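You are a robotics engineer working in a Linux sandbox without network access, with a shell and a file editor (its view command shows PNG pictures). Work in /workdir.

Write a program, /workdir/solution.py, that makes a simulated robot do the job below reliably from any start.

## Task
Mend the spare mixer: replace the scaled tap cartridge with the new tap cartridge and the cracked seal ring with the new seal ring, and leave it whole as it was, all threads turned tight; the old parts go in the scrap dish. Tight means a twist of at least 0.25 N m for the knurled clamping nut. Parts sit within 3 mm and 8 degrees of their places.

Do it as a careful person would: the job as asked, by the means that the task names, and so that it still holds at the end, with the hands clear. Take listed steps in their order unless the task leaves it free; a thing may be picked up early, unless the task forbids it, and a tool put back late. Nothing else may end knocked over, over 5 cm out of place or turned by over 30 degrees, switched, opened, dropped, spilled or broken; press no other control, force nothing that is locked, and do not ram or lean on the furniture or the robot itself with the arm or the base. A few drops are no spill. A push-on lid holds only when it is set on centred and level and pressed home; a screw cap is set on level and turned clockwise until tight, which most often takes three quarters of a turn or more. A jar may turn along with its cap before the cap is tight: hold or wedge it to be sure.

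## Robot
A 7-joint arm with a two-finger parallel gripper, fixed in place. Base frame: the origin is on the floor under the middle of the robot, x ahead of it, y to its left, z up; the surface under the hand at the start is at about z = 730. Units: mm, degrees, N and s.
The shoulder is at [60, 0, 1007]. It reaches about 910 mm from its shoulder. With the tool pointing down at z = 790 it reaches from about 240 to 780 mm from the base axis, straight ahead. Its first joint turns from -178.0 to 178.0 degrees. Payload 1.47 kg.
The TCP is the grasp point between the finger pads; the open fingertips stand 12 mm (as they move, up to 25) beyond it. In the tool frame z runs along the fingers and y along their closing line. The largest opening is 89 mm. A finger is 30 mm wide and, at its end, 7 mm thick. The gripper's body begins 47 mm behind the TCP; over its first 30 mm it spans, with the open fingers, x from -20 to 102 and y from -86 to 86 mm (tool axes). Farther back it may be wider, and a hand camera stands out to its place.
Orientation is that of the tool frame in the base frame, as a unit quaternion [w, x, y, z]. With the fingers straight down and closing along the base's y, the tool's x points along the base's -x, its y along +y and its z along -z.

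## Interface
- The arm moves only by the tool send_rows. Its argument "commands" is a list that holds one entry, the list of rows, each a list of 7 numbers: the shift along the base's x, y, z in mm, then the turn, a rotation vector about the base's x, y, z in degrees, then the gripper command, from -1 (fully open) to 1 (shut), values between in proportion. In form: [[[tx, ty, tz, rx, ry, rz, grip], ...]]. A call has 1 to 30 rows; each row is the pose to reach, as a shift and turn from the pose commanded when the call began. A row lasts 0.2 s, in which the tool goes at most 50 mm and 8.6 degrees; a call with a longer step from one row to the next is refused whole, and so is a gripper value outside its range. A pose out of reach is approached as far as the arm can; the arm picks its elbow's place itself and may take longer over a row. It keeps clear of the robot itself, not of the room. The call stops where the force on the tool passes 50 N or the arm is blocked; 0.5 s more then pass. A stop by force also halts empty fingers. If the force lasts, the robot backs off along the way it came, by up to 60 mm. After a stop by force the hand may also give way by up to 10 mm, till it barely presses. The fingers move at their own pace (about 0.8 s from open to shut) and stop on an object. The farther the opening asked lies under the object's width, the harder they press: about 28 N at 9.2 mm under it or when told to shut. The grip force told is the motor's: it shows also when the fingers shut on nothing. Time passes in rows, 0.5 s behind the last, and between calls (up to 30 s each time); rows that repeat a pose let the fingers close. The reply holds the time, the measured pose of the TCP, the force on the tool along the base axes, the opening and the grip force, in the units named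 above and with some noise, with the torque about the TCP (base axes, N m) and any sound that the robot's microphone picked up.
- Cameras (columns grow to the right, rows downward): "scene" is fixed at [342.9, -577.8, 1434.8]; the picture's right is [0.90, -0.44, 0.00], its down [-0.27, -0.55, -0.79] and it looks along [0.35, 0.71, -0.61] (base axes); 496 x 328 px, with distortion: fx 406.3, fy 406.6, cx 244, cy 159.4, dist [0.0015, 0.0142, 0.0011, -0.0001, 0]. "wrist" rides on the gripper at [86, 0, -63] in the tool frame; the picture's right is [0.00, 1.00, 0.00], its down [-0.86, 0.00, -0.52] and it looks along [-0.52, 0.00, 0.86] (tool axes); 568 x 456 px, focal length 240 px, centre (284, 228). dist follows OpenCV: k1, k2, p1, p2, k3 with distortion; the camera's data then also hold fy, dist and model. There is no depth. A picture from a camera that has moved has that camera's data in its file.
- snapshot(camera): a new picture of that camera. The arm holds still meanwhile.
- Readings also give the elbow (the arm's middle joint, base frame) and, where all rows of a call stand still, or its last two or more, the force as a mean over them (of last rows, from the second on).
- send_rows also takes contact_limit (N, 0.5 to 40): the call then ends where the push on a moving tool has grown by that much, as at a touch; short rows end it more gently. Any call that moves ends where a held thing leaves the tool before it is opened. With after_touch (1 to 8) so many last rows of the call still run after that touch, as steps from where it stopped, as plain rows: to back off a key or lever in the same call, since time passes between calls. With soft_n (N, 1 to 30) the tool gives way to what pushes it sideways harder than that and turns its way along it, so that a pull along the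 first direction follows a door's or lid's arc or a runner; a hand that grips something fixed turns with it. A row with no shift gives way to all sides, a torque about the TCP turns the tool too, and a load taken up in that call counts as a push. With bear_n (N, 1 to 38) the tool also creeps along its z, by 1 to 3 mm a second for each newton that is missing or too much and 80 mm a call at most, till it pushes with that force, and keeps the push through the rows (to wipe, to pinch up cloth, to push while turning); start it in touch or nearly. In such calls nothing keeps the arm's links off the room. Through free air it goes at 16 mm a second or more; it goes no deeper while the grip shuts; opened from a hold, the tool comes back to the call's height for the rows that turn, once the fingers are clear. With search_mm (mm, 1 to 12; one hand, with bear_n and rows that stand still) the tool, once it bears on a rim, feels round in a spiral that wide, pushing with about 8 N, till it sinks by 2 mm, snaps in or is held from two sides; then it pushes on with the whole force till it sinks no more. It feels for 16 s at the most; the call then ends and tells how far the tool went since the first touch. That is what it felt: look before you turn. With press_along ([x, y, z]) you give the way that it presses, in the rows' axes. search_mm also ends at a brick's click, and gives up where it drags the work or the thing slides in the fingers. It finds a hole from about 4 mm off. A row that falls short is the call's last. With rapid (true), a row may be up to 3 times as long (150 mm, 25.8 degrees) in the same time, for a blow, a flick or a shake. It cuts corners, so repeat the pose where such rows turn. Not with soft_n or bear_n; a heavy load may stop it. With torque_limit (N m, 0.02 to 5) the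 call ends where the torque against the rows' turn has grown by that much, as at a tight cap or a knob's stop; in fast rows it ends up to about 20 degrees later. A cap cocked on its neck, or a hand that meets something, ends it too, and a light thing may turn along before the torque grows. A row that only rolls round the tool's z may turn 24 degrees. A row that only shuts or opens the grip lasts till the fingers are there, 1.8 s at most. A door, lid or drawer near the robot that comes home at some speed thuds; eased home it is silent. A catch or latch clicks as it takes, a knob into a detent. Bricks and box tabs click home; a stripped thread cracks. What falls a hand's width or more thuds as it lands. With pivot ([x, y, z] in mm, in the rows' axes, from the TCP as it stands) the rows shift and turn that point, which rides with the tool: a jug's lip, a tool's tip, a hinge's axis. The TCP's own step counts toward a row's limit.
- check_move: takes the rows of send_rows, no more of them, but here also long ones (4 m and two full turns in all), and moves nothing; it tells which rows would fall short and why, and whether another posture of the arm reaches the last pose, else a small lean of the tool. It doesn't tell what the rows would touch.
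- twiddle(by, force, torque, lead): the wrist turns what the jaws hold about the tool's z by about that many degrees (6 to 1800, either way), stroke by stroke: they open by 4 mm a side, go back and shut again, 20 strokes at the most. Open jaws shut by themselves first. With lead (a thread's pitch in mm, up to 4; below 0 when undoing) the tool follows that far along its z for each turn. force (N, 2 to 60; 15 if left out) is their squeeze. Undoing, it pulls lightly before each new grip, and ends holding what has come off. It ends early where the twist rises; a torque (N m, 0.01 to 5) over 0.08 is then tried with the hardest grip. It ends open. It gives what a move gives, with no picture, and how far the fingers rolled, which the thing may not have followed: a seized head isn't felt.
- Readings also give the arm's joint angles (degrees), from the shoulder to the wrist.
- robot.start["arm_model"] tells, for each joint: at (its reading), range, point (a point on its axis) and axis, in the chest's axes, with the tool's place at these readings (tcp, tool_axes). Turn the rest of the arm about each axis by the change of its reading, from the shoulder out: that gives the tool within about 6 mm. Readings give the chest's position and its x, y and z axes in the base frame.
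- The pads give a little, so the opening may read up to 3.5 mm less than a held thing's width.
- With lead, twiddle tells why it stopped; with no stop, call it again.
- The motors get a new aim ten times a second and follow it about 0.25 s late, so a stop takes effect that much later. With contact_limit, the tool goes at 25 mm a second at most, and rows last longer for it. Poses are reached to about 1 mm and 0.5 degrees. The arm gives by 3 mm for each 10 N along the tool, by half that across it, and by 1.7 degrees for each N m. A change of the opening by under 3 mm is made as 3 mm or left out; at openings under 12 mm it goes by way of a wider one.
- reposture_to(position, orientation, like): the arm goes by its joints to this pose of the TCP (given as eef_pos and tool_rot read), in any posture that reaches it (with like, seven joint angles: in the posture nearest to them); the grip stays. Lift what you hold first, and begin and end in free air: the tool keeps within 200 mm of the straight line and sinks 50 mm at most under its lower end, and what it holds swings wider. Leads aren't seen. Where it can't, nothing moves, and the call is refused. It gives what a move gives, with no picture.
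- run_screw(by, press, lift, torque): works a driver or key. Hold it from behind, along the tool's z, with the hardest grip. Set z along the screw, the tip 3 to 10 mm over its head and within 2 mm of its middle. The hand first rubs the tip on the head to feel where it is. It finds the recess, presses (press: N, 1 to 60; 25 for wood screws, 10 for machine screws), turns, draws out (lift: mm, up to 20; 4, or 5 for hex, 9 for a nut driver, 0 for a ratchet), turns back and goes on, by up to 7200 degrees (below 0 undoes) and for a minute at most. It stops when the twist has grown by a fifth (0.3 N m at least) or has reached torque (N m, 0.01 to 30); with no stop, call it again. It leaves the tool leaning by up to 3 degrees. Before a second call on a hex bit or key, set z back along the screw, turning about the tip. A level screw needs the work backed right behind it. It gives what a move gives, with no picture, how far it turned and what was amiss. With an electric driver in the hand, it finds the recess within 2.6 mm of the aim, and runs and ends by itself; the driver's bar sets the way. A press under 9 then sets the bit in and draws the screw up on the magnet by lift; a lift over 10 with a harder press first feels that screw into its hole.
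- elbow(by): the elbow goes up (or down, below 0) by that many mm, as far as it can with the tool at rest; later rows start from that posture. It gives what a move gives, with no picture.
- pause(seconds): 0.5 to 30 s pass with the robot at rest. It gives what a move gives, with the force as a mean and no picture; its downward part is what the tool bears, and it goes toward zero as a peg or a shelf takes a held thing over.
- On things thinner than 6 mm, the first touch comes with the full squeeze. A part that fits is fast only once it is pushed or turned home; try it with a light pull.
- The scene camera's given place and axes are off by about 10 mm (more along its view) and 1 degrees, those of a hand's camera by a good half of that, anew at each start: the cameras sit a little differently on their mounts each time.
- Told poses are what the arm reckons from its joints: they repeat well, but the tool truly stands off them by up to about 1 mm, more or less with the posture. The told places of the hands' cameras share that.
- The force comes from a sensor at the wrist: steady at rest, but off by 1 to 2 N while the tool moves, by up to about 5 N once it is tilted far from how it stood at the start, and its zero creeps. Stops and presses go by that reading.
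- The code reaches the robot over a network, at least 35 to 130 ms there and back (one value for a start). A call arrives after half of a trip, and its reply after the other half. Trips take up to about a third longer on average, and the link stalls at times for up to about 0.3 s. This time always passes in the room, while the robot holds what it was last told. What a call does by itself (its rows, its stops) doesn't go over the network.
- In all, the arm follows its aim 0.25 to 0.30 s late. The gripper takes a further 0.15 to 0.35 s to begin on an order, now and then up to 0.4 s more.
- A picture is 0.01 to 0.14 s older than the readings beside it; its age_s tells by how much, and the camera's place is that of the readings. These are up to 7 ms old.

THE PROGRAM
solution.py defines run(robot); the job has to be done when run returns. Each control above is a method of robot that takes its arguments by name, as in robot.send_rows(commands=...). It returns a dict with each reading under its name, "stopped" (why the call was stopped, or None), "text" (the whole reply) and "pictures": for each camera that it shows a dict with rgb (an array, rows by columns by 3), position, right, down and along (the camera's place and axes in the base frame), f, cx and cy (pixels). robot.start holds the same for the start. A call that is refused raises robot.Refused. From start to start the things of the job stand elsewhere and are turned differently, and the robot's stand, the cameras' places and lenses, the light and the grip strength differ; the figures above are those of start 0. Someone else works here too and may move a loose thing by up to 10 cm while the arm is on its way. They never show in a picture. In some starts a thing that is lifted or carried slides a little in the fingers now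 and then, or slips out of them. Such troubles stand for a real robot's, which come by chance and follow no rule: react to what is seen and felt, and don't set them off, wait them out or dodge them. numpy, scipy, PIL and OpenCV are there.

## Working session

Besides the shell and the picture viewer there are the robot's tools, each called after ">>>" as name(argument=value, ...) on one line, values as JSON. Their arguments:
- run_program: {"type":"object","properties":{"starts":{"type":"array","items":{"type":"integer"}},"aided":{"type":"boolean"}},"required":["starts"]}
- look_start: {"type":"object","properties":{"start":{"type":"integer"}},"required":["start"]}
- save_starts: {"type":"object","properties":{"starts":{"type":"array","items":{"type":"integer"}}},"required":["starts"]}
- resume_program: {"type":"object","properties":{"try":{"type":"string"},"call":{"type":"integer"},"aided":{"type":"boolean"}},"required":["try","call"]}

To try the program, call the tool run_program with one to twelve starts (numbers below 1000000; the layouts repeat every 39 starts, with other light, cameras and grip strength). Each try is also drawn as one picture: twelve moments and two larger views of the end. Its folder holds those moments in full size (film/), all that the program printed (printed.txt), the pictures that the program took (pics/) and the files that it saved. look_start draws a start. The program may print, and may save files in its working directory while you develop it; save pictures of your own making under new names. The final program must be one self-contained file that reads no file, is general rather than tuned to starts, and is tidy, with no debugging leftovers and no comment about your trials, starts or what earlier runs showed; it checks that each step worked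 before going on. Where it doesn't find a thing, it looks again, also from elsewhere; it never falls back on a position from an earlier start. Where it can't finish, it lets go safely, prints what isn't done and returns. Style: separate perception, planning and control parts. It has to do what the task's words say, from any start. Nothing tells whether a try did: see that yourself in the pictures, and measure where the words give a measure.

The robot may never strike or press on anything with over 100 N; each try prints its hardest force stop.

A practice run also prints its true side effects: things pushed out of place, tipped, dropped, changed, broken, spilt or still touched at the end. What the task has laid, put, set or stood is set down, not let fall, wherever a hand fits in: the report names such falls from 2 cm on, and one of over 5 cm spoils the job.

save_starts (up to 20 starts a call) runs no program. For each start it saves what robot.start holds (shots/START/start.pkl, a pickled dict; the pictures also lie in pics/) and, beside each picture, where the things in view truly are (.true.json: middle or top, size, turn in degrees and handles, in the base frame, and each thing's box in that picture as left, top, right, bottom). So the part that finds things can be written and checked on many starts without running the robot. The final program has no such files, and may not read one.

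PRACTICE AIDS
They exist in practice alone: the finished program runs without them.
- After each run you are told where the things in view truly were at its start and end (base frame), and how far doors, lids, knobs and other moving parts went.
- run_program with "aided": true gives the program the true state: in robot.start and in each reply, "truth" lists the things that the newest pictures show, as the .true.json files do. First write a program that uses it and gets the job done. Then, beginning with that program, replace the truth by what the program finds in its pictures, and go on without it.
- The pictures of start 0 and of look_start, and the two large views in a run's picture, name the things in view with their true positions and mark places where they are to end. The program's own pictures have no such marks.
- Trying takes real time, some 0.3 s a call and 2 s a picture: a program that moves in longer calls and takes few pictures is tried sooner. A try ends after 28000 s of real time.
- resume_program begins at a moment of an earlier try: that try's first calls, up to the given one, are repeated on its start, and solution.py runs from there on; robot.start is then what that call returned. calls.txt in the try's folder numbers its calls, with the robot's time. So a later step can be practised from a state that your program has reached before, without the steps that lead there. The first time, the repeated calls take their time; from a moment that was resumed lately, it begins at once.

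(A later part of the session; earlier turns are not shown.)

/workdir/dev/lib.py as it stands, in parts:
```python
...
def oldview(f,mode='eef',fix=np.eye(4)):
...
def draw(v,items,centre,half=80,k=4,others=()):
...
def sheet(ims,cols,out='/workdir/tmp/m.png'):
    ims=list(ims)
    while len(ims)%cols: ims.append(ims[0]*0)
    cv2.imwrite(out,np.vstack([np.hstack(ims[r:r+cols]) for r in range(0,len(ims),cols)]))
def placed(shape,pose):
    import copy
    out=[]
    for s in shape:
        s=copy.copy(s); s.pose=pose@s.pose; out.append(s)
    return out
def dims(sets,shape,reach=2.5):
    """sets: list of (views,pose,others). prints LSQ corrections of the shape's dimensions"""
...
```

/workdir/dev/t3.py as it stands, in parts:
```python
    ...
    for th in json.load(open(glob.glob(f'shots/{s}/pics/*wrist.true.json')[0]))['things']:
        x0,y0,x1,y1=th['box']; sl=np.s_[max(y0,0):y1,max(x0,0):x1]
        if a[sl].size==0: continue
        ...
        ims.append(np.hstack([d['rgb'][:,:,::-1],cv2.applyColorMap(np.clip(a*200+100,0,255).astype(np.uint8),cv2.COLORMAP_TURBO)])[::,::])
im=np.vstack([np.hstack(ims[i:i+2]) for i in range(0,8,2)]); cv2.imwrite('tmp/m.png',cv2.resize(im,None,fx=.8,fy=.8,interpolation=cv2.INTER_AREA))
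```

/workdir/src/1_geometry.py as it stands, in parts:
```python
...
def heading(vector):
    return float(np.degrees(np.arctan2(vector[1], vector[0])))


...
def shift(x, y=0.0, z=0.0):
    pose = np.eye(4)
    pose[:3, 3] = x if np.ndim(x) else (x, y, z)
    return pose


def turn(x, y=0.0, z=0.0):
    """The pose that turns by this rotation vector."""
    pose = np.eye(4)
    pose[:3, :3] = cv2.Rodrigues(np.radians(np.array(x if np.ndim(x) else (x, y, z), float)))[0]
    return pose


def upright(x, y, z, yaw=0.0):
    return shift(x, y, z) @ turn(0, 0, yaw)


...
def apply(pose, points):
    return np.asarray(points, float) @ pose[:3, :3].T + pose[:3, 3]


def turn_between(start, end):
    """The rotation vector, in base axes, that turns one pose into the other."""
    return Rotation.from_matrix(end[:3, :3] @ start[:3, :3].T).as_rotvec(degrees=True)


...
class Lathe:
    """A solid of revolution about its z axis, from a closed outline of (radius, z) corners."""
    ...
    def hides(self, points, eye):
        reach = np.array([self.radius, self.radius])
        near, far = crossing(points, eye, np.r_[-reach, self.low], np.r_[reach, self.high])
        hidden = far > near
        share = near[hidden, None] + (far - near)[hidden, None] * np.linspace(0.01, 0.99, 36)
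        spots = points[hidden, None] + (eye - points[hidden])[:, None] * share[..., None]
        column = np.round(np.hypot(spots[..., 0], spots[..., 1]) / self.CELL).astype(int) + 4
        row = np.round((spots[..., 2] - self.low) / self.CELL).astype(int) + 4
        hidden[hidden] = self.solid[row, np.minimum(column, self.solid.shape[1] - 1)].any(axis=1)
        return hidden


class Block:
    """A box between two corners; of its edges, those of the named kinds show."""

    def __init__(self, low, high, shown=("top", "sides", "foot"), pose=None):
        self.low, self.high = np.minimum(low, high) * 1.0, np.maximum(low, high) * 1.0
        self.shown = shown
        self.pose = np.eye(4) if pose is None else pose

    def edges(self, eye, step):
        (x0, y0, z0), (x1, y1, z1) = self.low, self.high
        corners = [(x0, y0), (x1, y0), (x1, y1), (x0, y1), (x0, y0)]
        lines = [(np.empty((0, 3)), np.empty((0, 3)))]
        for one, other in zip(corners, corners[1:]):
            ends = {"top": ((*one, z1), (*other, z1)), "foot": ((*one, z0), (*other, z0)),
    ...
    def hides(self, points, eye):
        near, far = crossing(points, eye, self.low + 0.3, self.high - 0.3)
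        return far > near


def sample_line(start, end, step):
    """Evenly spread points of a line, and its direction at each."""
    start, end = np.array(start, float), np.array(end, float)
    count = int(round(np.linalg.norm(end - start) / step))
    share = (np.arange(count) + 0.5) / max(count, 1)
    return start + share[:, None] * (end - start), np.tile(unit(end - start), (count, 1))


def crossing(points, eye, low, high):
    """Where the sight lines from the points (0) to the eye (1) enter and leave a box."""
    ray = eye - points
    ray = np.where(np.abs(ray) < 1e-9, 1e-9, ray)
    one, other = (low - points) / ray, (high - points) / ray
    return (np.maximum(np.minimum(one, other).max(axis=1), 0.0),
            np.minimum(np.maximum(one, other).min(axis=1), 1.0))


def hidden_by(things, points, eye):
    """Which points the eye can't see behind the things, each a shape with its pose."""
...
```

View /workdir/tmp/m.png

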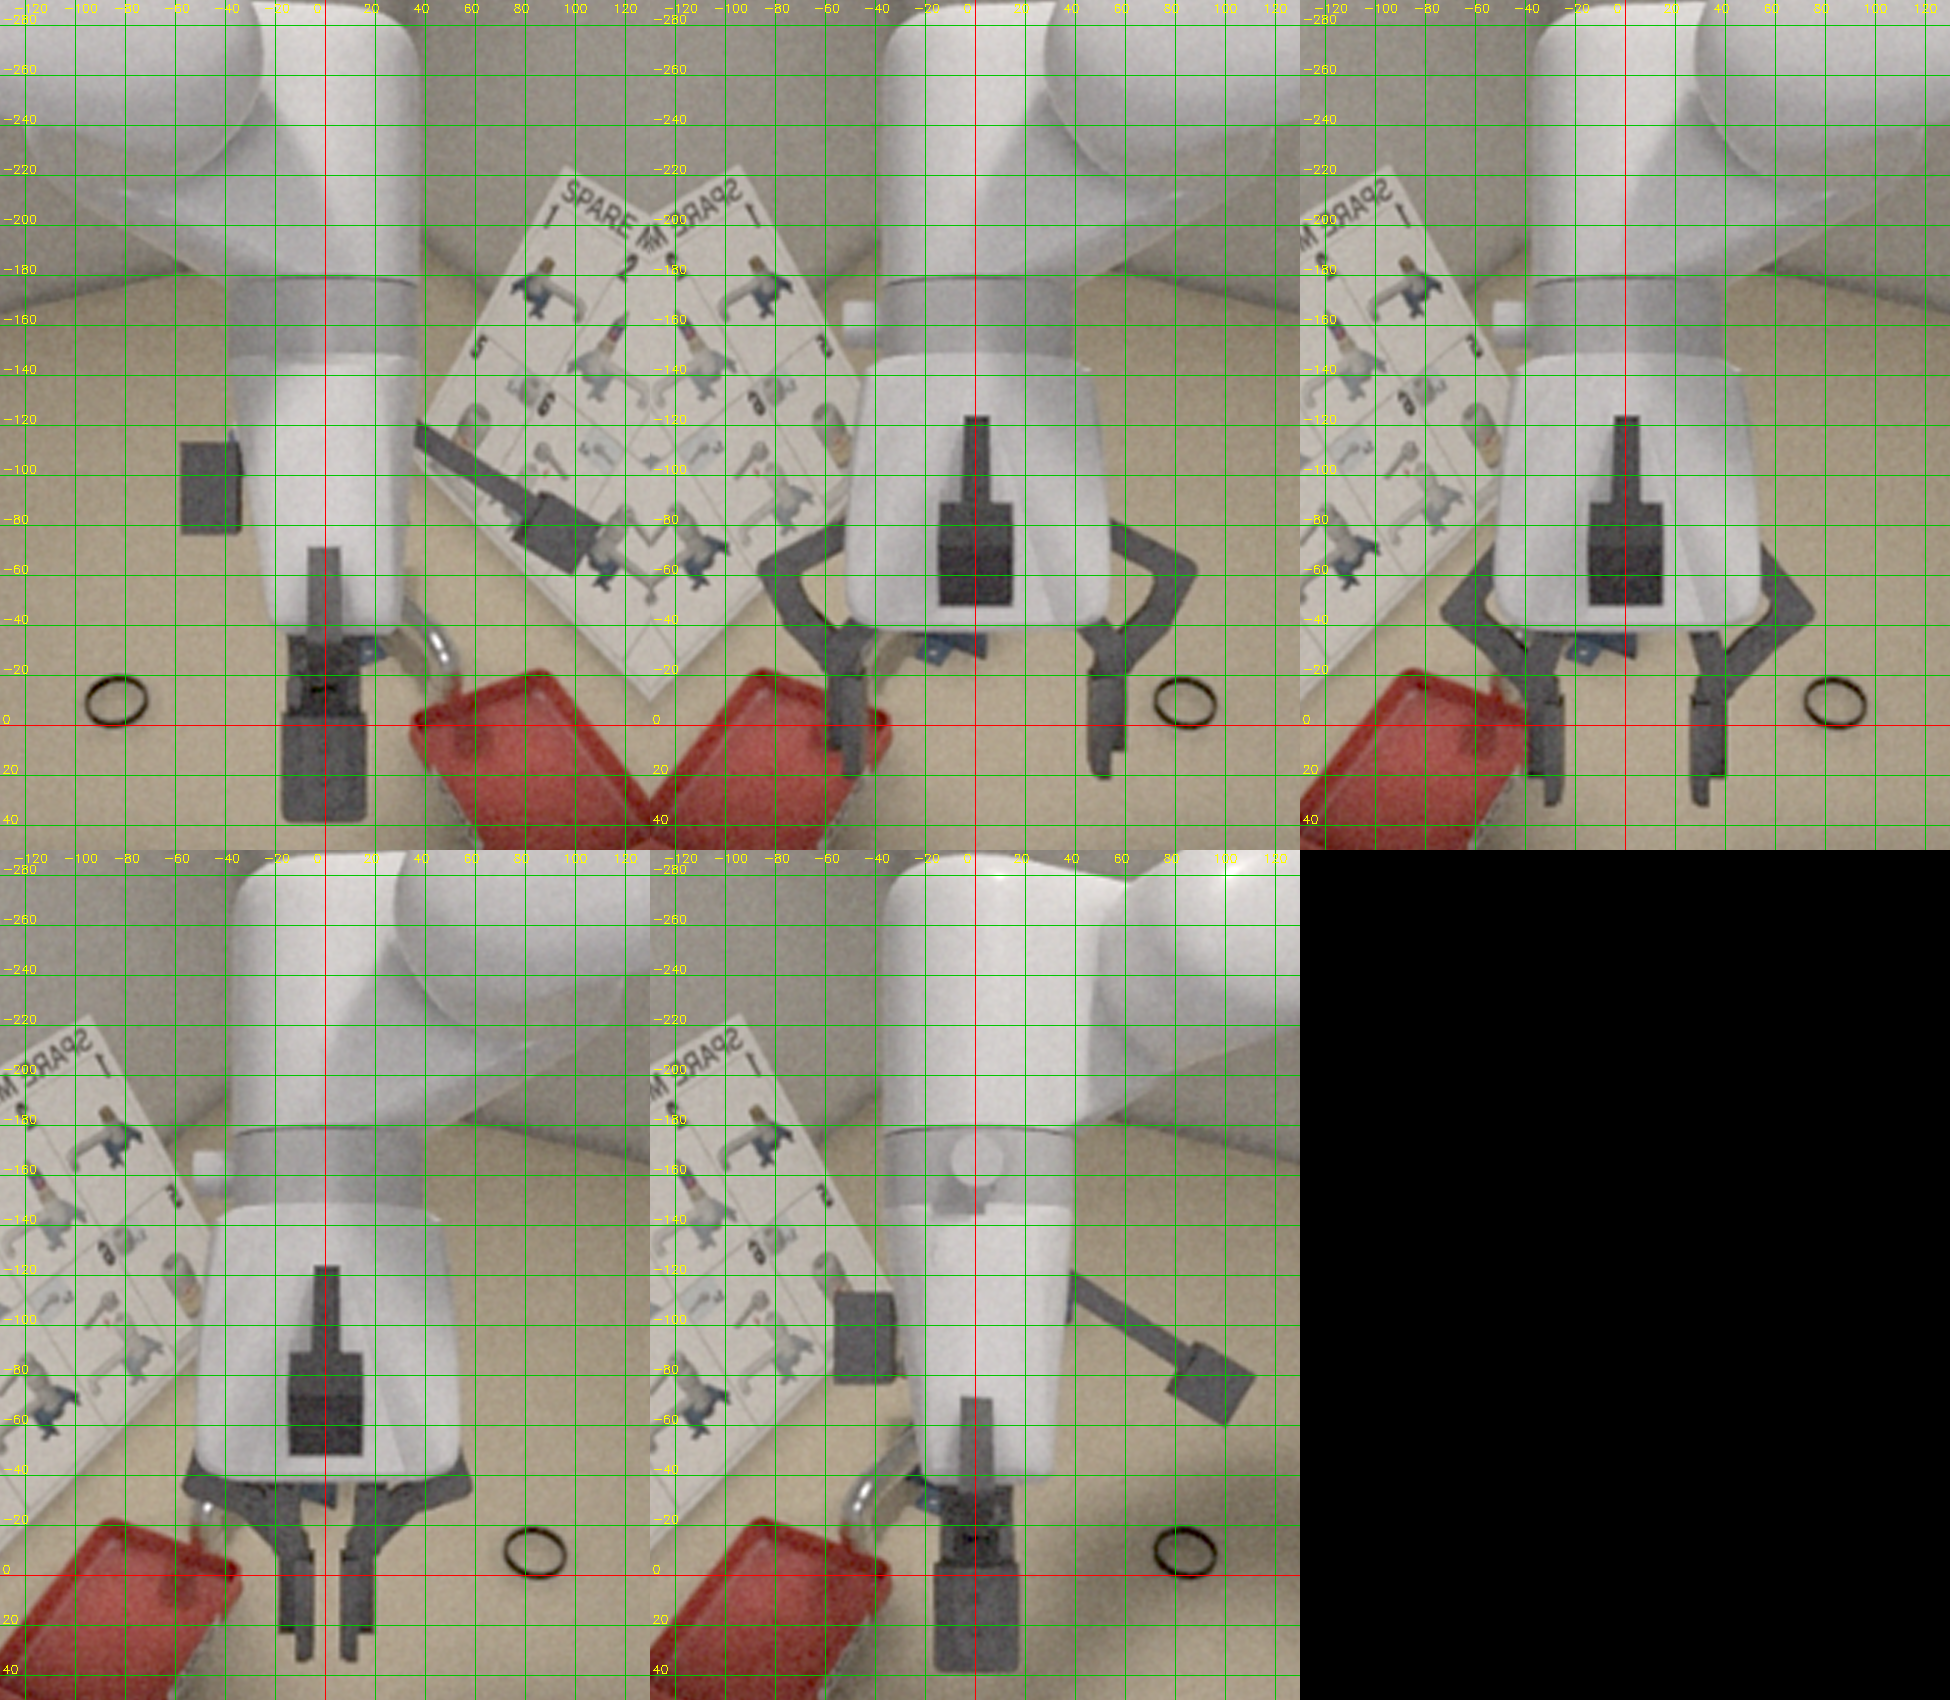

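```bash
cd /workdir; sed -i "s/x0,y0,x1,y1=th\['box'\]/x0,y0,x1,y1=th.get('box',[0,0,0,0])/; s/fx=.8,fy=.8/fx=.6,fy=.6/" dev/t3.py; python dev/t3.py
```

```text
0 [85. 78. 63.] [83. 77. 62.] f240.0 cart a0.99 ring l-0.57 red b-1.00
1 [89. 77. 56.] [88. 76. 56.] f240.0 cart a1.06 ring l-0.65 red b-0.97
2 [122. 106.  77.] [132. 115.  84.] f240.0 cart a1.02 ring l-1.21 red b-0.98
3 [89. 80. 65.] [96. 88. 72.] f240.0 cart a0.29 ring l-0.86 red b-0.96
4 [86. 77. 62.] [85. 76. 61.] f240.0 cart a0.91 ring l-0.87 red b-0.99
5 [97. 84. 62.] [101.  87.  65.] f240.0 cart a0.83 ring l-1.86 red b-1.03
6 [86. 77. 59.] [96. 86. 65.] f240.0 cart a1.05 ring l-1.01 red b-0.14
7 [92. 81. 61.] [102.  91.  68.] f240.0 cart a0.92 ring l-0.80 red b-0.98
8 [84. 75. 57.] [85. 76. 57.] f240.0 cart a0.94 ring l-1.46 red b-0.98
9 [95. 86. 68.] [90. 81. 64.] f240.0 cart a0.86 ring l-0.66 red b-0.99
10 [87. 78. 61.] [92. 82. 64.] f240.0 cart a1.05 ring l-1.15 red b-0.98
11 [87. 77. 61.] [83. 74. 58.] f240.0 cart a1.02 ring l-1.49 red b-0.96
12 [81. 73. 59.] [88. 79. 65.] f240.0 cart a0.79 ring l-1.07 red b-0.99
13 [100.  84.  63.] [110.  92.  71.] f240.0 cart a0.96 ring l-1.31 red b-0.99
14 [86. 76. 59.] [93. 81. 63.] f240.0 cart a0.90 red b-0.99
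15 [89. 80. 62.] [87. 78. 61.] f240.0 cart a0.90 ring l-0.94 red b-0.99
16 [80. 71. 55.] [85. 76. 59.] f240.0 cart a0.69 ring l-1.34 red b-0.97
17 [105.  96.  80.] [104.  91.  70.] f240.0 cart a0.84 ring l-0.68 red b-0.88
18 [79. 67. 48.] [88. 74. 54.] f240.0 cart a0.95 ring l-1.36 red b-1.00
19 [81. 79. 70.] [84. 82. 70.] f240.0 cart a0.99 ring l-1.04 red b-0.98
20 [96. 84. 65.] [105.  92.  72.] f240.0 cart a0.90 ring l-0.79 red b-0.96
21 [102.  89.  71.] [88. 78. 61.] f240.0 cart a0.63 ring l-0.24 red b-0.98
22 [94. 82. 64.] [85. 76. 60.] f240.0 cart a0.99 ring l-1.21 red b-1.03
23 [95. 84. 64.] [105.  93.  72.] f240.0 cart a0.97 ring l-0.82 red b-1.00
24 [79. 67. 47.] [86. 74. 52.] f240.0 cart a0.83 ring l-1.40 red b-1.02
25 [101.  87.  64.] [100.  87.  65.] f240.0 ring l-1.44 red b-1.01
26 [94. 81. 65.] [92. 79. 64.] f240.0 cart a1.13 ring l-1.26 red b-0.99
27 [75. 66. 49.] [77. 67. 50.] f240.0 ring l-1.05 red b-0.94
28 [86. 77. 59.] [80. 73. 57.] f240.0 cart a0.91 ring l-0.44 red b-1.01
29 [82. 72. 52.] [86. 75. 54.] f240.0 cart a0.80 ring l-1.39 red b-0.99
30 [82. 79. 66.] [80. 74. 55.] f240.0 cart a0.84 ring l-1.48 red b-0.92
31 [75. 70. 59.] [72. 69. 58.] f240.0 cart a0.89 ring l-0.70 red b-1.00
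32 [88. 81. 64.] [90. 80. 60.] f240.0 red b-0.94
33 [93. 83. 63.] [101.  90.  70.] f240.0 cart a1.05 ring l-1.08 red b-1.02
34 [93. 79. 59.] [84. 69. 52.] f240.0 ring l-1.05 red b-0.93
35 [72. 68. 57.] [72. 64. 49.] f240.0 cart a0.92 red b-0.96
36 [73. 65. 48.] [75. 65. 45.] f240.0 cart a0.95 ring l-1.00 red b-1.00
37 [107.  94.  71.] [109.  96.  74.] f240.0 cart a0.95 ring l-1.70 red b-1.00
38 [82. 71. 54.] [88. 76. 59.] f240.0 cart a1.05 ring l-1.33 red b-1.16
```

View /workdir/tmp/m.png

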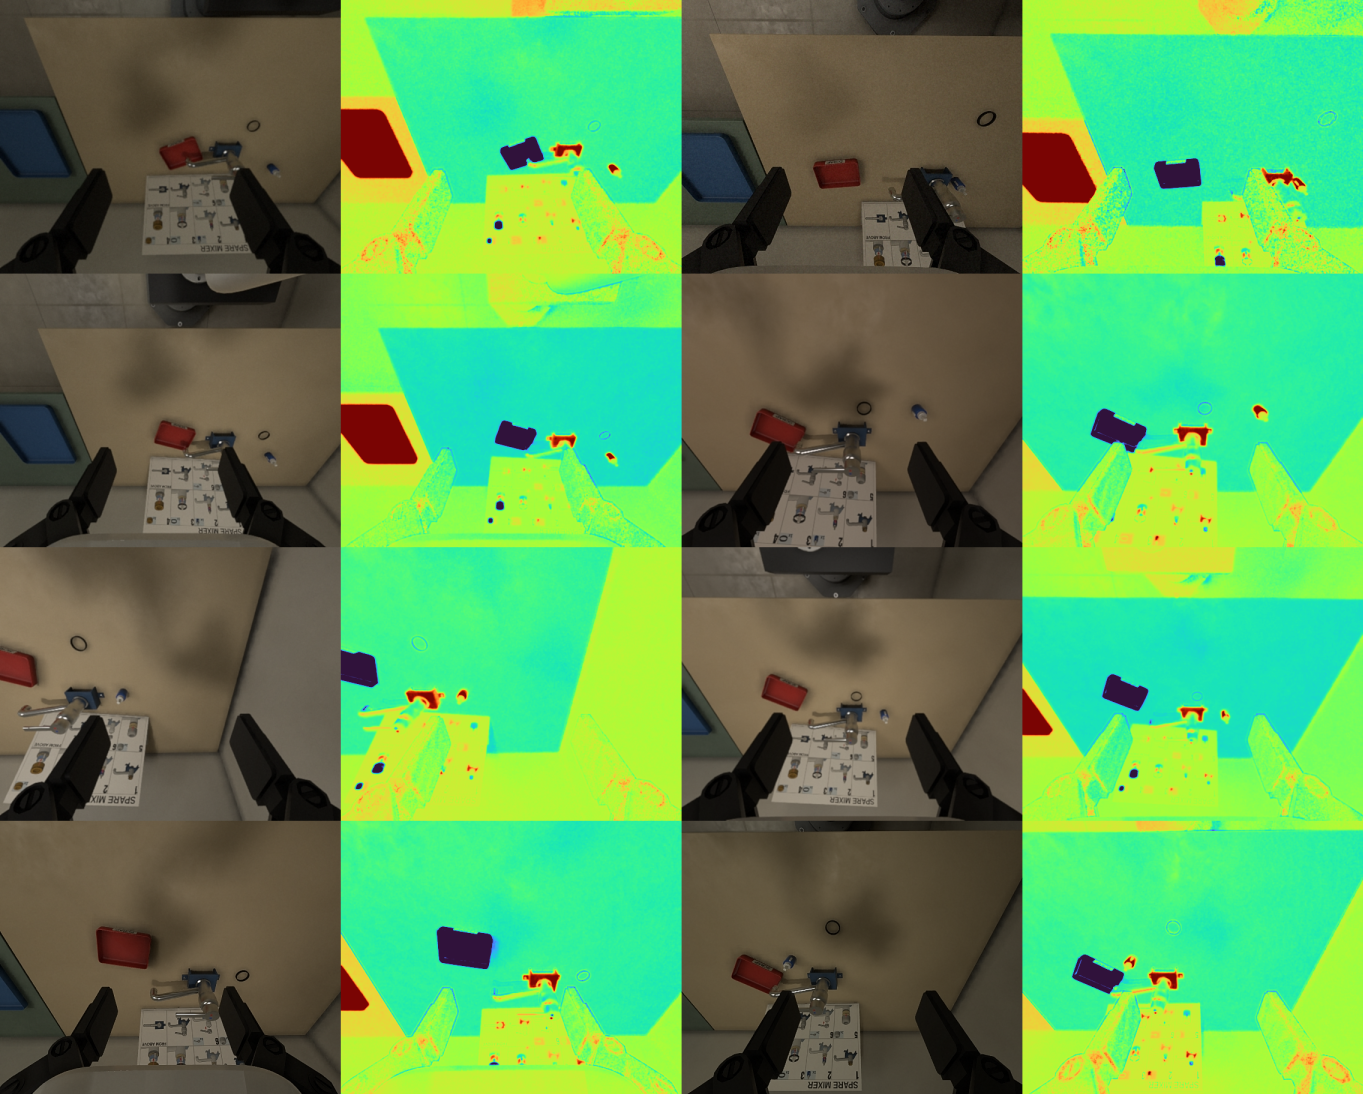

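```bash
cd /workdir; python - <<'E'
import re
g=open('src/1_geometry.py').read()
g=g.replace('''        return hidden


class Block:''','''        return hidden

    def distance(self, points):
        """The distance to the cylinder that holds the solid, below zero inside."""
        side = np.hypot(points[:, 0], points[:, 1]) - self.radius
        end = np.maximum(self.low - points[:, 2], points[:, 2] - self.high)
        return np.hypot(side.clip(0), end.clip(0)) + np.maximum(side, end).clip(None, 0)

    def skin(self, step):
        """Points all over the cylinder that holds the solid."""
        angle = np.linspace(0, 2 * np.pi, int(2 * np.pi * self.radius / step) + 4, False)
        return np.array([(self.radius * np.cos(a), self.radius * np.sin(a), z)
                         for z in spread_over(self.low, self.high, step) for a in angle])


class Block:''')
g=g.replace('''        return far > near


def sample_line''','''        return far > near

    def distance(self, points):
        outside = np.maximum(self.low - points, points - self.high)
        return np.linalg.norm(outside.clip(0), axis=1) + outside.max(axis=1).clip(None, 0)

    def skin(self, step):
        axes = [spread_over(low, high, step) for low, high in zip(self.low, self.high)]
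        points = np.stack(np.meshgrid(*axes), axis=-1).reshape(-1, 3)
        return points[((points == self.low) | (points == self.high)).any(axis=1)]


def spread_over(low, high, step):
    return np.linspace(low, high, int(np.ceil((high - low) / step)) + 1)


def skin_of(shape, step):
    return np.vstack([apply(solid.pose, solid.skin(step)) for solid in shape])


def sample_line''')
open('src/1_geometry.py','w').write(g)
E
cat > src/2_shapes.py <<'E'


# =====================================================================================
# The things: a part's frame lies in the middle of its underside, x towards the spout
# =====================================================================================

TABLE = 730.0


def rod(radius, length, pose, **edges):
    return Lathe([(0, 0), (radius, 0), (radius, length), (0, length)], pose=pose, **edges)


def mixer_shape():
    solids = [Block((-47.5, -40, 35), (47.5, 40, 38.5), ("top",)),
              rod(26.2, 7, shift(0, 0, 38.7), rims=(2,)),
              rod(22, 57, shift(0, 0, 45), rims=(2,)),
              Lathe([(0, 102), (20, 102), (20, 118), (18, 118), (18, 103), (0, 103)], rims=(2, 3)),
              rod(10.5, 150, shift(10, 0, 75) @ turn(0, 78, 0), flanks=(1,)),
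              rod(13, 42, shift(166, 0, 74))]
    for side in (-1, 1):
        solids += [Block((44 * side, -40, 0), (47.5 * side, 40, 38.5), ("sides", "foot")),
                   Block((47.5 * side, -12, 0), (70 * side, 12, 1.8), ("top",))]
    return solids


def handle_shape():
    dots = [rod(2.7, 1, shift(4, side, 24.9), rims=(2,)) for side in (-6, 6)]
    return [Lathe([(0, 0), (21.7, 0), (21.7, 23.5), (12, 25.5), (0, 25.5)], (1, 2), (1,)),
            Block((0, -7, -3), (80, 7, 3), ("top",), shift(20, 0, 16)), *dots]


def dome_shape():
    return [Lathe([(24, 0), (25, 0), (26.7, 12), (26.7, 30), (22.3, 38), (15, 41), (14, 41), (14, 38), (24, 30)],
                  (1, 5), (1, 2, 3))]


def nut_shape():
    return [Lathe([(20, 0), (23.3, 0), (23.3, 23), (12.5, 23), (12.5, 19), (20, 19)], (1, 2, 3), (1,))]


def cartridge_shape():
    return [rod(17.5, 38, np.eye(4), rims=(1, 2), flanks=(1,)),
            rod(12, 14, shift(0, 0, 38), rims=(1, 2), flanks=(1,)),
            Block((-5, -5, 52), (5, 5, 68), ("top", "sides")),
            Block((-2.5, -19.5, 12), (2.5, -17, 34))]


def ring_shape():
    return [Lathe([(20.5, 0), (23.5, 0), (23.5, 8), (20.5, 8)], (0, 1, 2, 3), (1,))]


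def dish_shape():
    solids = [Block((-80, -60, 0), (80, 60, 4), ())]
    for side in (-1, 1):
        solids += [Block((-80, 57 * side, 0), (80, 60 * side, 28), ("top",)),
                   Block((77 * side, -60, 0), (80 * side, 60, 28), ("top",))]
    return solids


def card_shape():
    """The instruction card: its frame lies in the middle of its lower edge, x towards its back."""
    lean = turn(0, 27, 0)
    return [Block((0, -210, 0), (0.7, 210, 297), pose=lean),
            Block((0.7, -210, 30), (60, 210, 297), (), lean)]


def fingertip(opening):
    """How far the fingertips stand beyond the TCP."""
    return float(np.interp(opening, (0, 20, 35, 45, 55, 70, 89), (24.2, 25.1, 24.4, 23.5, 21.9, 18.7, 12)))


def finger_shapes(opening):
    half, tip = opening / 2, fingertip(opening)
    return [Block((-15, side * half, tip - near), (15, side * (half + thickness), tip - far), ())
            for side in (-1, 1) for thickness, near, far in ((7, 0, 11), (14, 11, tip + 47))]


def palm_shapes(opening):
    """The hand behind its fingers: body, side plate, wrist, and the knuckles at this opening."""
    knuckle, depth = 53 + 0.4 * opening, -42 - 0.33 * opening
    return [Block((-25, -54, -47), (32, 54, -85), ()), Block((-37, -53, -85), (38, 53, -190), ()),
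            Block((-58, -40, -85), (-33, 40, -123), ()), rod(42, 100, shift(0, 0, -290)),
            Block((-8, -knuckle, depth + 8), (8, knuckle, -90), ()),
            *(Block((-8, side * opening / 2, depth + 28), (8, side * (knuckle - 18), depth), ())
              for side in (-1, 1))]


CAMERA_SHAPES = [Block((76, -16, -66), (112, 16, -103), ()), Block((38, -6, -90), (80, 6, -130), ())]
E
cat > dev/t4.py <<'E'
exec(open('dev/lib.py').read())
import sys
M=mixer_shape(); H=handle_shape(); D=dome_shape()
S=M+placed(H,shift(0,0,146))+placed(D,shift(0,0,104))
sets=[];cs=[];ds=[];rs=[];ks=[]
for s,xy in ((13,(615,58)),(24,(615,8)),(36,(615,7))):
    V=[oldview(f'runs/029_start{s}/v{k:02d}.pkl','mix') for k in range(1,12)]
    po,q,fix=fit(S,upright(*xy,730,-90),V,(5,5,0,0,0,3),slide=12,mount=(8,8,8,1,1,1))
    print(s,po[:3,3],heading(po[:3,0]),'q %.3f'%q,fix[:3,3],turn_between(np.eye(4),fix))
    sets.append((V,po,[]))
    W=[oldview(f'runs/029_start{s}/v{k:02d}.pkl','mix',fix) for k in (0,12,13,14,15,16,17,18)]
    print([np.log(np.median(v.rgb.reshape(-1,3),0)[1:]/np.median(v.rgb.reshape(-1,3),0)[0]) for v in W])
    T={}
    for v in V+W: T.update(v.truth)
    c=T['new tap cartridge']; p,q,_=fit(cartridge_shape(),upright(*c['centre'][:2],730,c['yaw']),W[1:5]+V,(3,3,0,0,0,5),[(S,po)],slide=4); print('cart',c['centre'],c['yaw'],p[:3,3],heading(p[:3,0]),q); cs.append((W[1:5]+V,p,[(S,po)]))
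    c=T['new seal ring']; p,q,_=fit(ring_shape(),upright(*c['centre'][:2],730),W+V,(3,3,0,0,0,0),[(S,po)],slide=4); print('ring',c['centre'],p[:3,3],q); rs.append((W+V,p,[(S,po)]))
    c=T['scrap dish']; p,q,_=fit(dish_shape(),upright(*c.get('top',c.get('centre'))[:2],730,c['yaw']),W+V,(3,3,0,0,0,3),[(S,po)],slide=4); print('dish',c,p[:3,3],heading(p[:3,0]),q); ds.append((W+V,p,[(S,po)]))
dims(sets,S); print('cart'); dims(cs,cartridge_shape()); print('ring'); dims(rs,ring_shape()); print('dish'); dims(ds,dish_shape())
V,po,_=sets[0]
sheet([draw(V[k],[(S,po)],apply(po,[70,0,100]),110,2) for k in (0,4,5,6,9,10)]+[draw(cs[i][0][k],[(cartridge_shape(),cs[i][1])],apply(cs[i][1],[0,0,35]),55,4) for i,k in ((0,1),(1,1),(1,3),(2,1),(2,3))]+[draw(ds[0][0][6],[(dish_shape(),ds[0][1])],ds[0][1][:3,3],110,2)],4)
E
python dev/t4.py
```

```text
13 [614.73  58.3  730.  ] -90.02145465023595 q 0.501 [2.1  3.12 3.13] [ 0.69  0.03 -0.08]
[array([-0.17, -0.43], dtype=float32), array([-0.18, -0.48], dtype=float32), array([-0.18, -0.47], dtype=float32), array([-0.18, -0.47], dtype=float32), array([-0.18, -0.46], dtype=float32), array([-0.16, -0.4 ], dtype=float32), array([-0.16, -0.42], dtype=float32), array([-0.15, -0.37], dtype=float32)]
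cart [523.0, 268.0, 764.0] 6.0 [522.59 268.94 730.  ] 8.126055492957931 0.4324921712049767
ring [521.0, 97.0, 734.0] [521.47  97.7  730.  ] 0.5720198288321899
dish {'name': 'scrap dish', 'centre': [609.0, -200.0, 744.0], 'size': [160.0, 120.0, 28.0], 'yaw': -122.0, 'tilt': 0, 'foot_top_z': [730.0, 758.0]} [ 608.41 -197.33  730.  ] -121.89952046025614 0.2765062145489449
24 [615.5    7.45 730.  ] -89.96563319111456 q 0.510 [3.76 5.66 0.48] [ 0.22 -0.46  0.44]
[array([-0.14, -0.47], dtype=float32), array([-0.15, -0.5 ], dtype=float32), array([-0.14, -0.5 ], dtype=float32), array([-0.15, -0.51], dtype=float32), array([-0.15, -0.48], dtype=float32), array([-0.12, -0.41], dtype=float32), array([-0.14, -0.45], dtype=float32), array([-0.12, -0.45], dtype=float32)]
cart [459.0, 102.0, 764.0] 127.0 [459.45 101.39 730.  ] 128.06387762157826 0.44518131505647646
ring [555.0, 231.0, 734.0] [556.02 229.82 730.  ] 0.5355833798195723
dish {'name': 'scrap dish', 'centre': [616.0, -257.0, 744.0], 'size': [160.0, 120.0, 28.0], 'yaw': -78.0, 'tilt': 0, 'foot_top_z': [730.0, 758.0]} [ 615.48 -257.21  730.  ] -78.35120806343609 0.36293069768218683
36 [615.14   7.5  730.  ] -89.86439274963065 q 0.492 [-1.04 -3.3   3.46] [-0.18 -0.16  0.78]
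[array([-0.13, -0.44], dtype=float32), array([-0.14, -0.49], dtype=float32), array([-0.15, -0.51], dtype=float32), array([-0.13, -0.49], dtype=float32), array([-0.13, -0.46], dtype=float32), array([-0.08, -0.38], dtype=float32), array([-0.14, -0.48], dtype=float32), array([-0.14, -0.47], dtype=float32)]
cart [442.0, 132.0, 764.0] 80.0 [441.68 132.42 730.  ] 79.90247441169011 0.41174241214105495
ring [463.0, -17.0, 734.0] [463.3  -16.12 730.  ] 0.5448964605493486
dish {'name': 'scrap dish', 'centre': [705.0, -292.0, 744.0], 'size': [160.0, 120.0, 28.0], 'yaw': -93.0, 'tilt': 0, 'foot_top_z': [730.0, 758.0]} [ 703.45 -289.41  730.  ] -93.16783260186364 0.3025504852639828
0 block [-47.51 -40.03  35.  ] [47.7  39.89 38.64] n 3893 w 0.59
1 lathe [(2, (26.2, 7.4), 0.74)] shift [0. 0. 0.] n 1368
2 lathe [(2, (24.5, 58.2), 0.42)] shift [0. 0. 0.] n 128
4 lathe [(1, (10.2, 0.0), 0.32), (2, (10.8, 150.0), 0.32)] shift [ 2.41 -0.04 -0.  ] n 3172
6 block [-47.48 -39.59   0.08] [-44.5   39.69  38.5 ] n 1647 w 0.52
7 block [-70.14 -11.96   0.  ] [-48.23  12.36   1.72] n 825 w 0.72
8 block [ 43.36 -40.15  -0.62] [47.06 39.67 38.5 ] n 1459 w 0.49
9 block [ 47.12 -12.34   0.  ] [69.88 12.36  1.62] n 633 w 0.68
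10 lathe [(1, (21.9, 0.3), 0.45), (2, (21.0, 24.5), 0.46)] shift [0. 0. 0.] n 3747
11 block [ 0.   -7.35 -3.  ] [79.78  7.91  4.13] n 2613 w 0.29
12 lathe [(2, (2.7, 1.0), 0.68)] shift [ 0.01 -0.09  0.02] n 396
13 lathe [(2, (2.7, 1.0), 0.69)] shift [ 0.01 -0.17  0.03] n 396
14 lathe [(1, (27.1, 0.6), 0.49), (2, (27.2, 12.0), 0.53), (3, (26.8, 30.0), 0.57), (4, (22.6, 38.0), 0.56)] shift [0. 0. 0.] n 1781
cart
0 lathe [(1, (17.2, 0.7), 0.45), (2, (17.2, 37.2), 0.45)] shift [0. 0. 0.] n 4570
1 lathe [(1, (12.2, 0.2), 0.63), (2, (11.6, 12.3), 0.38)] shift [0. 0. 0.] n 2733
2 block [-4.28 -4.25 52.  ] [ 4.25  4.27 67.48] n 1787 w 0.47
3 block [ -2.89 -19.09  12.29] [  2.94 -17.26  35.4 ] n 1354 w 0.38
ring
0 lathe [(0, (20.3, 0.5), 0.68), (1, (23.7, 0.4), 0.71), (2, (23.5, 7.2), 0.46), (3, (21.2, 8.2), 0.35)] shift [0. 0. 0.] n 7552
dish
1 block [-79.26 -59.03   0.  ] [ 79.61 -57.52  26.88] n 4421 w 0.31
2 block [-79.   -60.58   0.  ] [-77.35  59.62  26.49] n 3680 w 0.31
3 block [-79.44  59.08   0.  ] [79.83 59.95 26.49] n 4508 w 0.33
4 block [ 80.04 -58.8    0.  ] [80.22 60.53 25.91] n 2784 w 0.48
```

View /workdir/tmp/m.png

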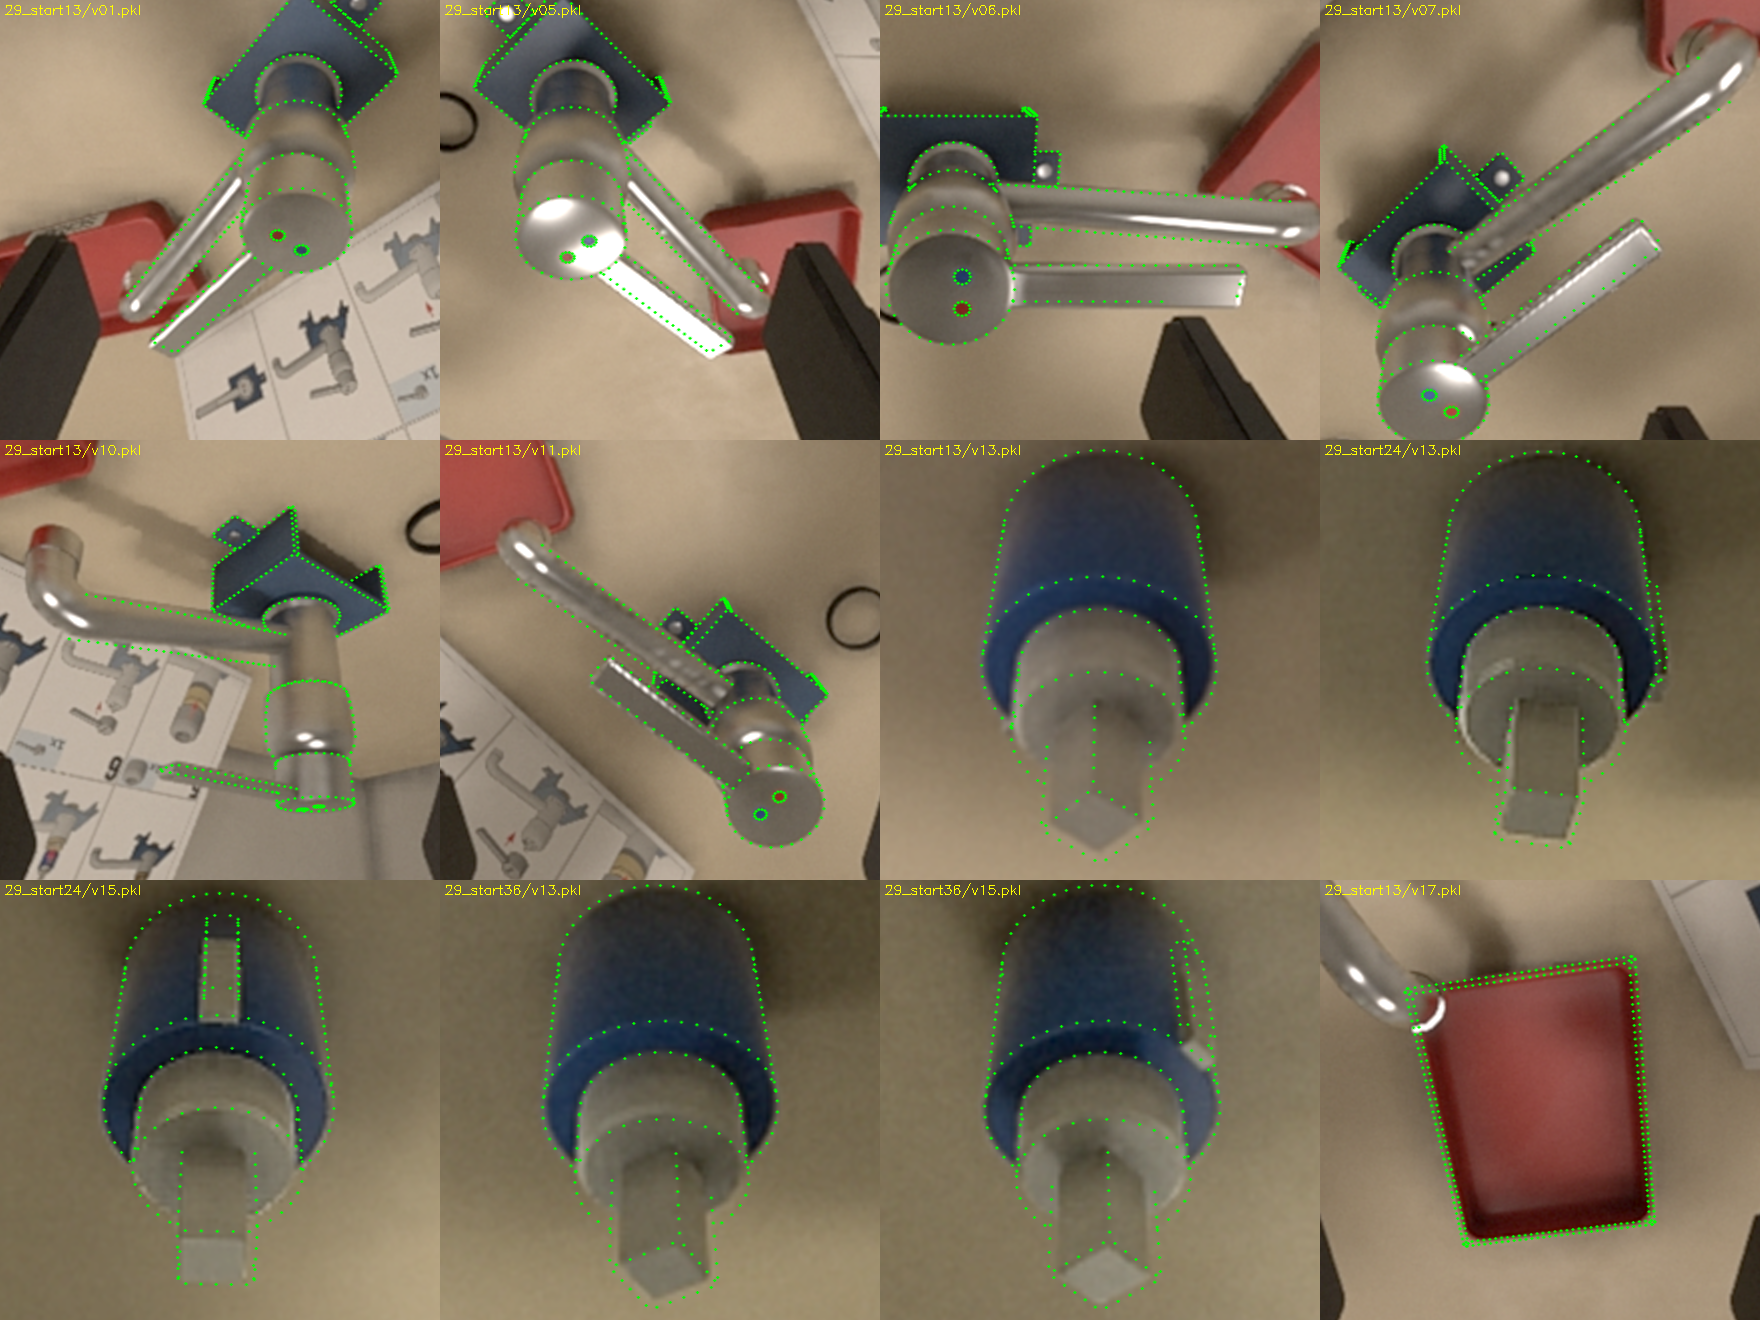

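```bash
cd /workdir; python - <<'E'
g=open('src/2_shapes.py').read()
g=g.replace("rod(10.5, 150, shift(10, 0, 75) @ turn(0, 78, 0), flanks=(1,)),\n              rod(13, 42, shift(166, 0, 74))]","rod(10.3, 146, shift(12, 0, 71) @ turn(0, 77, 0), flanks=(1,)),\n              rod(13, 46, shift(168, 0, 68), rims=(1,),flanks=(1,))]")
g=g.replace("[(0, 0), (21.7, 0), (21.7, 23.5), (12, 25.5), (0, 25.5)]","[(0, 0), (21.8, 0), (21.6, 23.7), (12, 25.5), (0, 25.5)]")
g=g.replace("Block((0, -7, -3), (80, 7, 3), (\"top\",), shift(20, 0, 16))","Block((20, -8, 14), (100, 8, 20), (\"top\",))")
g=g.replace("""rod(17.5, 38, np.eye(4), rims=(1, 2), flanks=(1,)),
            rod(12, 14, shift(0, 0, 38), rims=(1, 2), flanks=(1,)),
            Block((-5, -5, 52), (5, 5, 68), ("top", "sides")),
            Block((-2.5, -19.5, 12), (2.5, -17, 34))]""","""rod(17.3, 38, np.eye(4), rims=(1, 2), flanks=(1,)),
            rod(12, 12, shift(0, 0, 38), rims=(1, 2), flanks=(1,)),
            Block((-4.5, -4.5, 50), (4.5, 4.5, 68), ("top", "sides")),
            Block((-2.6, -19.3, 19), (2.6, -17, 38))]""")
open('src/2_shapes.py','w').write(g)
E
cat > dev/t5.py <<'E'
exec(open('dev/lib.py').read())
M=mixer_shape(); H=handle_shape(); D=dome_shape(); C=cartridge_shape(); N=nut_shape(); R=ring_shape()
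def ov(r,n,fix=np.eye(4)): return oldview(f'runs/{r}_start1/{n}.pkl','mix',fix)
L=[('016',n) for n in 'a2 a5 b0 b1 b2 b3'.split()]+[('025','k06'),('025','k07'),('026','k22'),('027','t0'),('027','t3'),('028','h00'),('028','h9'),('022','k05')]
V=[ov(*l) for l in L]
po,q,fix=fit(M,upright(615,7.6,730,-90),V,(5,5,0,0,0,3),slide=12,mount=(8,8,8,1,1,1))
print(po[:3,3],heading(po[:3,0]),q,fix[:3,3],turn_between(np.eye(4),fix)); pickle.dump((po,fix),open('tmp/cal1.pkl','wb'))
dims([([V[i] for i in (2,3,4,5)],po,[])],M)
ims=[draw(V[i],[(M,po)],apply(po,[0,0,90]),75,3) for i in (2,3,4)]
def on(z,yaw=0): return po@upright(0,0,z,yaw)
def show(name,S,sets):
    print(name); dims(sets,S)
    for W,p,o in sets[:3]: ims.append(draw(W[0],[(S,p)],apply(p,[0,0,20]),75,3,o))
show('nut',N,[([ov('027',n,fix) for n in('t4','u0','u2')],on(111),[(C,on(92))]),([ov('026','n0',fix),ov('026','n1',fix)],upright(429.2,181.4,730),[])])
show('dome',D,[([ov('027','d7',fix),ov('028','h00',fix)],on(104),[(C,on(92))]),([ov('027','d1',fix)],upright(430.5,60,730),[])])
show('handle',H,[([ov('028','h9',fix)],on(146),[]),([ov('028','h1',fix),ov('028','h0',fix)],upright(431,-60,730,-90),[])])
show('cart',C,[([ov('026','k22',fix),ov('026','k21',fix),ov('025','k06',fix)],on(92),[(M,po)])])
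V=[oldview(f'runs/029_start13/v{k:02d}.pkl','mix') for k in range(1,12)]
S=M+placed(H,shift(0,0,146))+placed(D,shift(0,0,104))
p,q,f=fit(S,upright(615,58,730,-90),V,(5,5,0,0,0,3),slide=12,mount=(8,8,8,1,1,1)); dims([(V,p,[])],S)
ims+= [draw(V[k],[(S,p)],apply(p,[110,0,90]),75,3) for k in (9,7)]
sheet(ims,4)
E
python dev/t5.py
```

```text
[614.46   7.18 730.  ] -90.09203295853595 0.4326800968336744 [-0.85  2.06  3.76] [0.01 0.25 0.13]
0 block [-47.58 -39.95  35.  ] [47.75 39.61 39.35] n 821 w 0.65
1 lathe [(2, (26.2, 7.3), 0.75)] shift [0. 0. 0.] n 225
2 lathe [(2, (22.4, 56.1), 0.41)] shift [0. 0. 0.] n 263
3 lathe [(2, (20.1, 117.2), 0.37), (3, (18.0, 118.1), 0.69)] shift [0. 0. 0.] n 668
4 lathe [(1, (10.6, 0.0), 0.54), (2, (11.0, 146.0), 0.54)] shift [-0.06  0.11 -0.  ] n 602
5 lathe [(1, (13.4, -0.2), 0.42), (2, (10.6, 46.0), 0.43)] shift [-2.67  0.04 -0.16] n 256
6 block [-47.8  -39.48  -1.09] [-44.41  39.37  38.5 ] n 251 w 0.65
7 block [-70.02 -12.33   0.  ] [-48.04  11.99   2.67] n 169 w 0.54
8 block [ 45.35 -40.73  -1.09] [45.52 40.08 38.5 ] n 87 w 0.59
nut
0 lathe [(1, (23.7, -0.8), 0.29), (2, (23.3, 22.6), 0.26), (3, (13.1, 23.1), 0.18)] shift [0. 0. 0.] n 2025
dome
0 lathe [(1, (26.5, 0.8), 0.12), (2, (26.9, 12.0), 0.09), (3, (27.0, 30.0), 0.13), (4, (23.4, 38.0), 0.2), (5, (14.6, 40.8), 0.24)] shift [0. 0. 0.] n 783
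handle
0 lathe [(1, (22.0, 1.5), 0.29), (2, (21.2, 24.7), 0.18)] shift [0. 0. 0.] n 780
1 block [20.   -7.76 14.  ] [101.93   7.48  20.12] n 528 w 0.42
2 lathe [(2, (2.7, 1.6), 0.63)] shift [-0.9   0.06  0.63] n 51
3 lathe [(2, (2.8, 1.3), 0.64)] shift [ 0.04 -0.09  0.35] n 51
cart
0 lathe [(1, (17.7, 0.0), 0.45), (2, (17.2, 38.3), 0.41)] shift [0. 0. 0.] n 355
1 lathe [(1, (11.9, 0.1), 0.56), (2, (12.2, 11.5), 0.39)] shift [0. 0. 0.] n 367
2 block [-3.66 -4.41 50.  ] [ 4.67  4.45 67.72] n 262 w 0.38
3 block [ -3.14 -19.21  19.07] [  2.78 -16.96  38.11] n 150 w 0.41
0 block [-47.63 -40.02  35.  ] [47.72 39.84 38.59] n 1292 w 0.64
1 lathe [(2, (26.3, 7.3), 0.73)] shift [0. 0. 0.] n 452
2 lathe [(2, (22.9, 57.0), 0.29)] shift [0. 0. 0.] n 42
4 lathe [(1, (10.2, 0.0), 0.41), (2, (10.7, 146.0), 0.41)] shift [ 1.32 -0.03 -0.  ] n 909
5 lathe [(1, (12.2, 1.7), 0.34), (2, (12.1, 46.0), 0.3)] shift [-0.74 -0.08  1.65] n 450
6 block [-47.45 -39.78  -0.09] [-44.21  39.71  38.5 ] n 547 w 0.54
7 block [-70.19 -12.1    0.  ] [-48.26  12.17   2.  ] n 276 w 0.73
8 block [ 43.93 -40.23  -0.59] [46.92 39.5  38.5 ] n 483 w 0.53
9 block [ 47.12 -12.18   0.  ] [69.69 12.35  1.78] n 207 w 0.71
10 lathe [(1, (21.9, 0.3), 0.46), (2, (21.0, 24.5), 0.49)] shift [0. 0. 0.] n 1248
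11 block [19.88 -7.74 14.  ] [99.77  8.15 20.74] n 901 w 0.34
12 lathe [(2, (2.6, 1.0), 0.69)] shift [ 0.06 -0.02 -0.02] n 132
13 lathe [(2, (2.8, 1.0), 0.69)] shift [ 0.   -0.06 -0.03] n 132
14 lathe [(1, (27.2, 0.5), 0.47), (2, (27.3, 12.0), 0.46), (3, (26.9, 30.0), 0.52), (4, (22.1, 38.0), 0.52)] shift [0. 0. 0.] n 593
```

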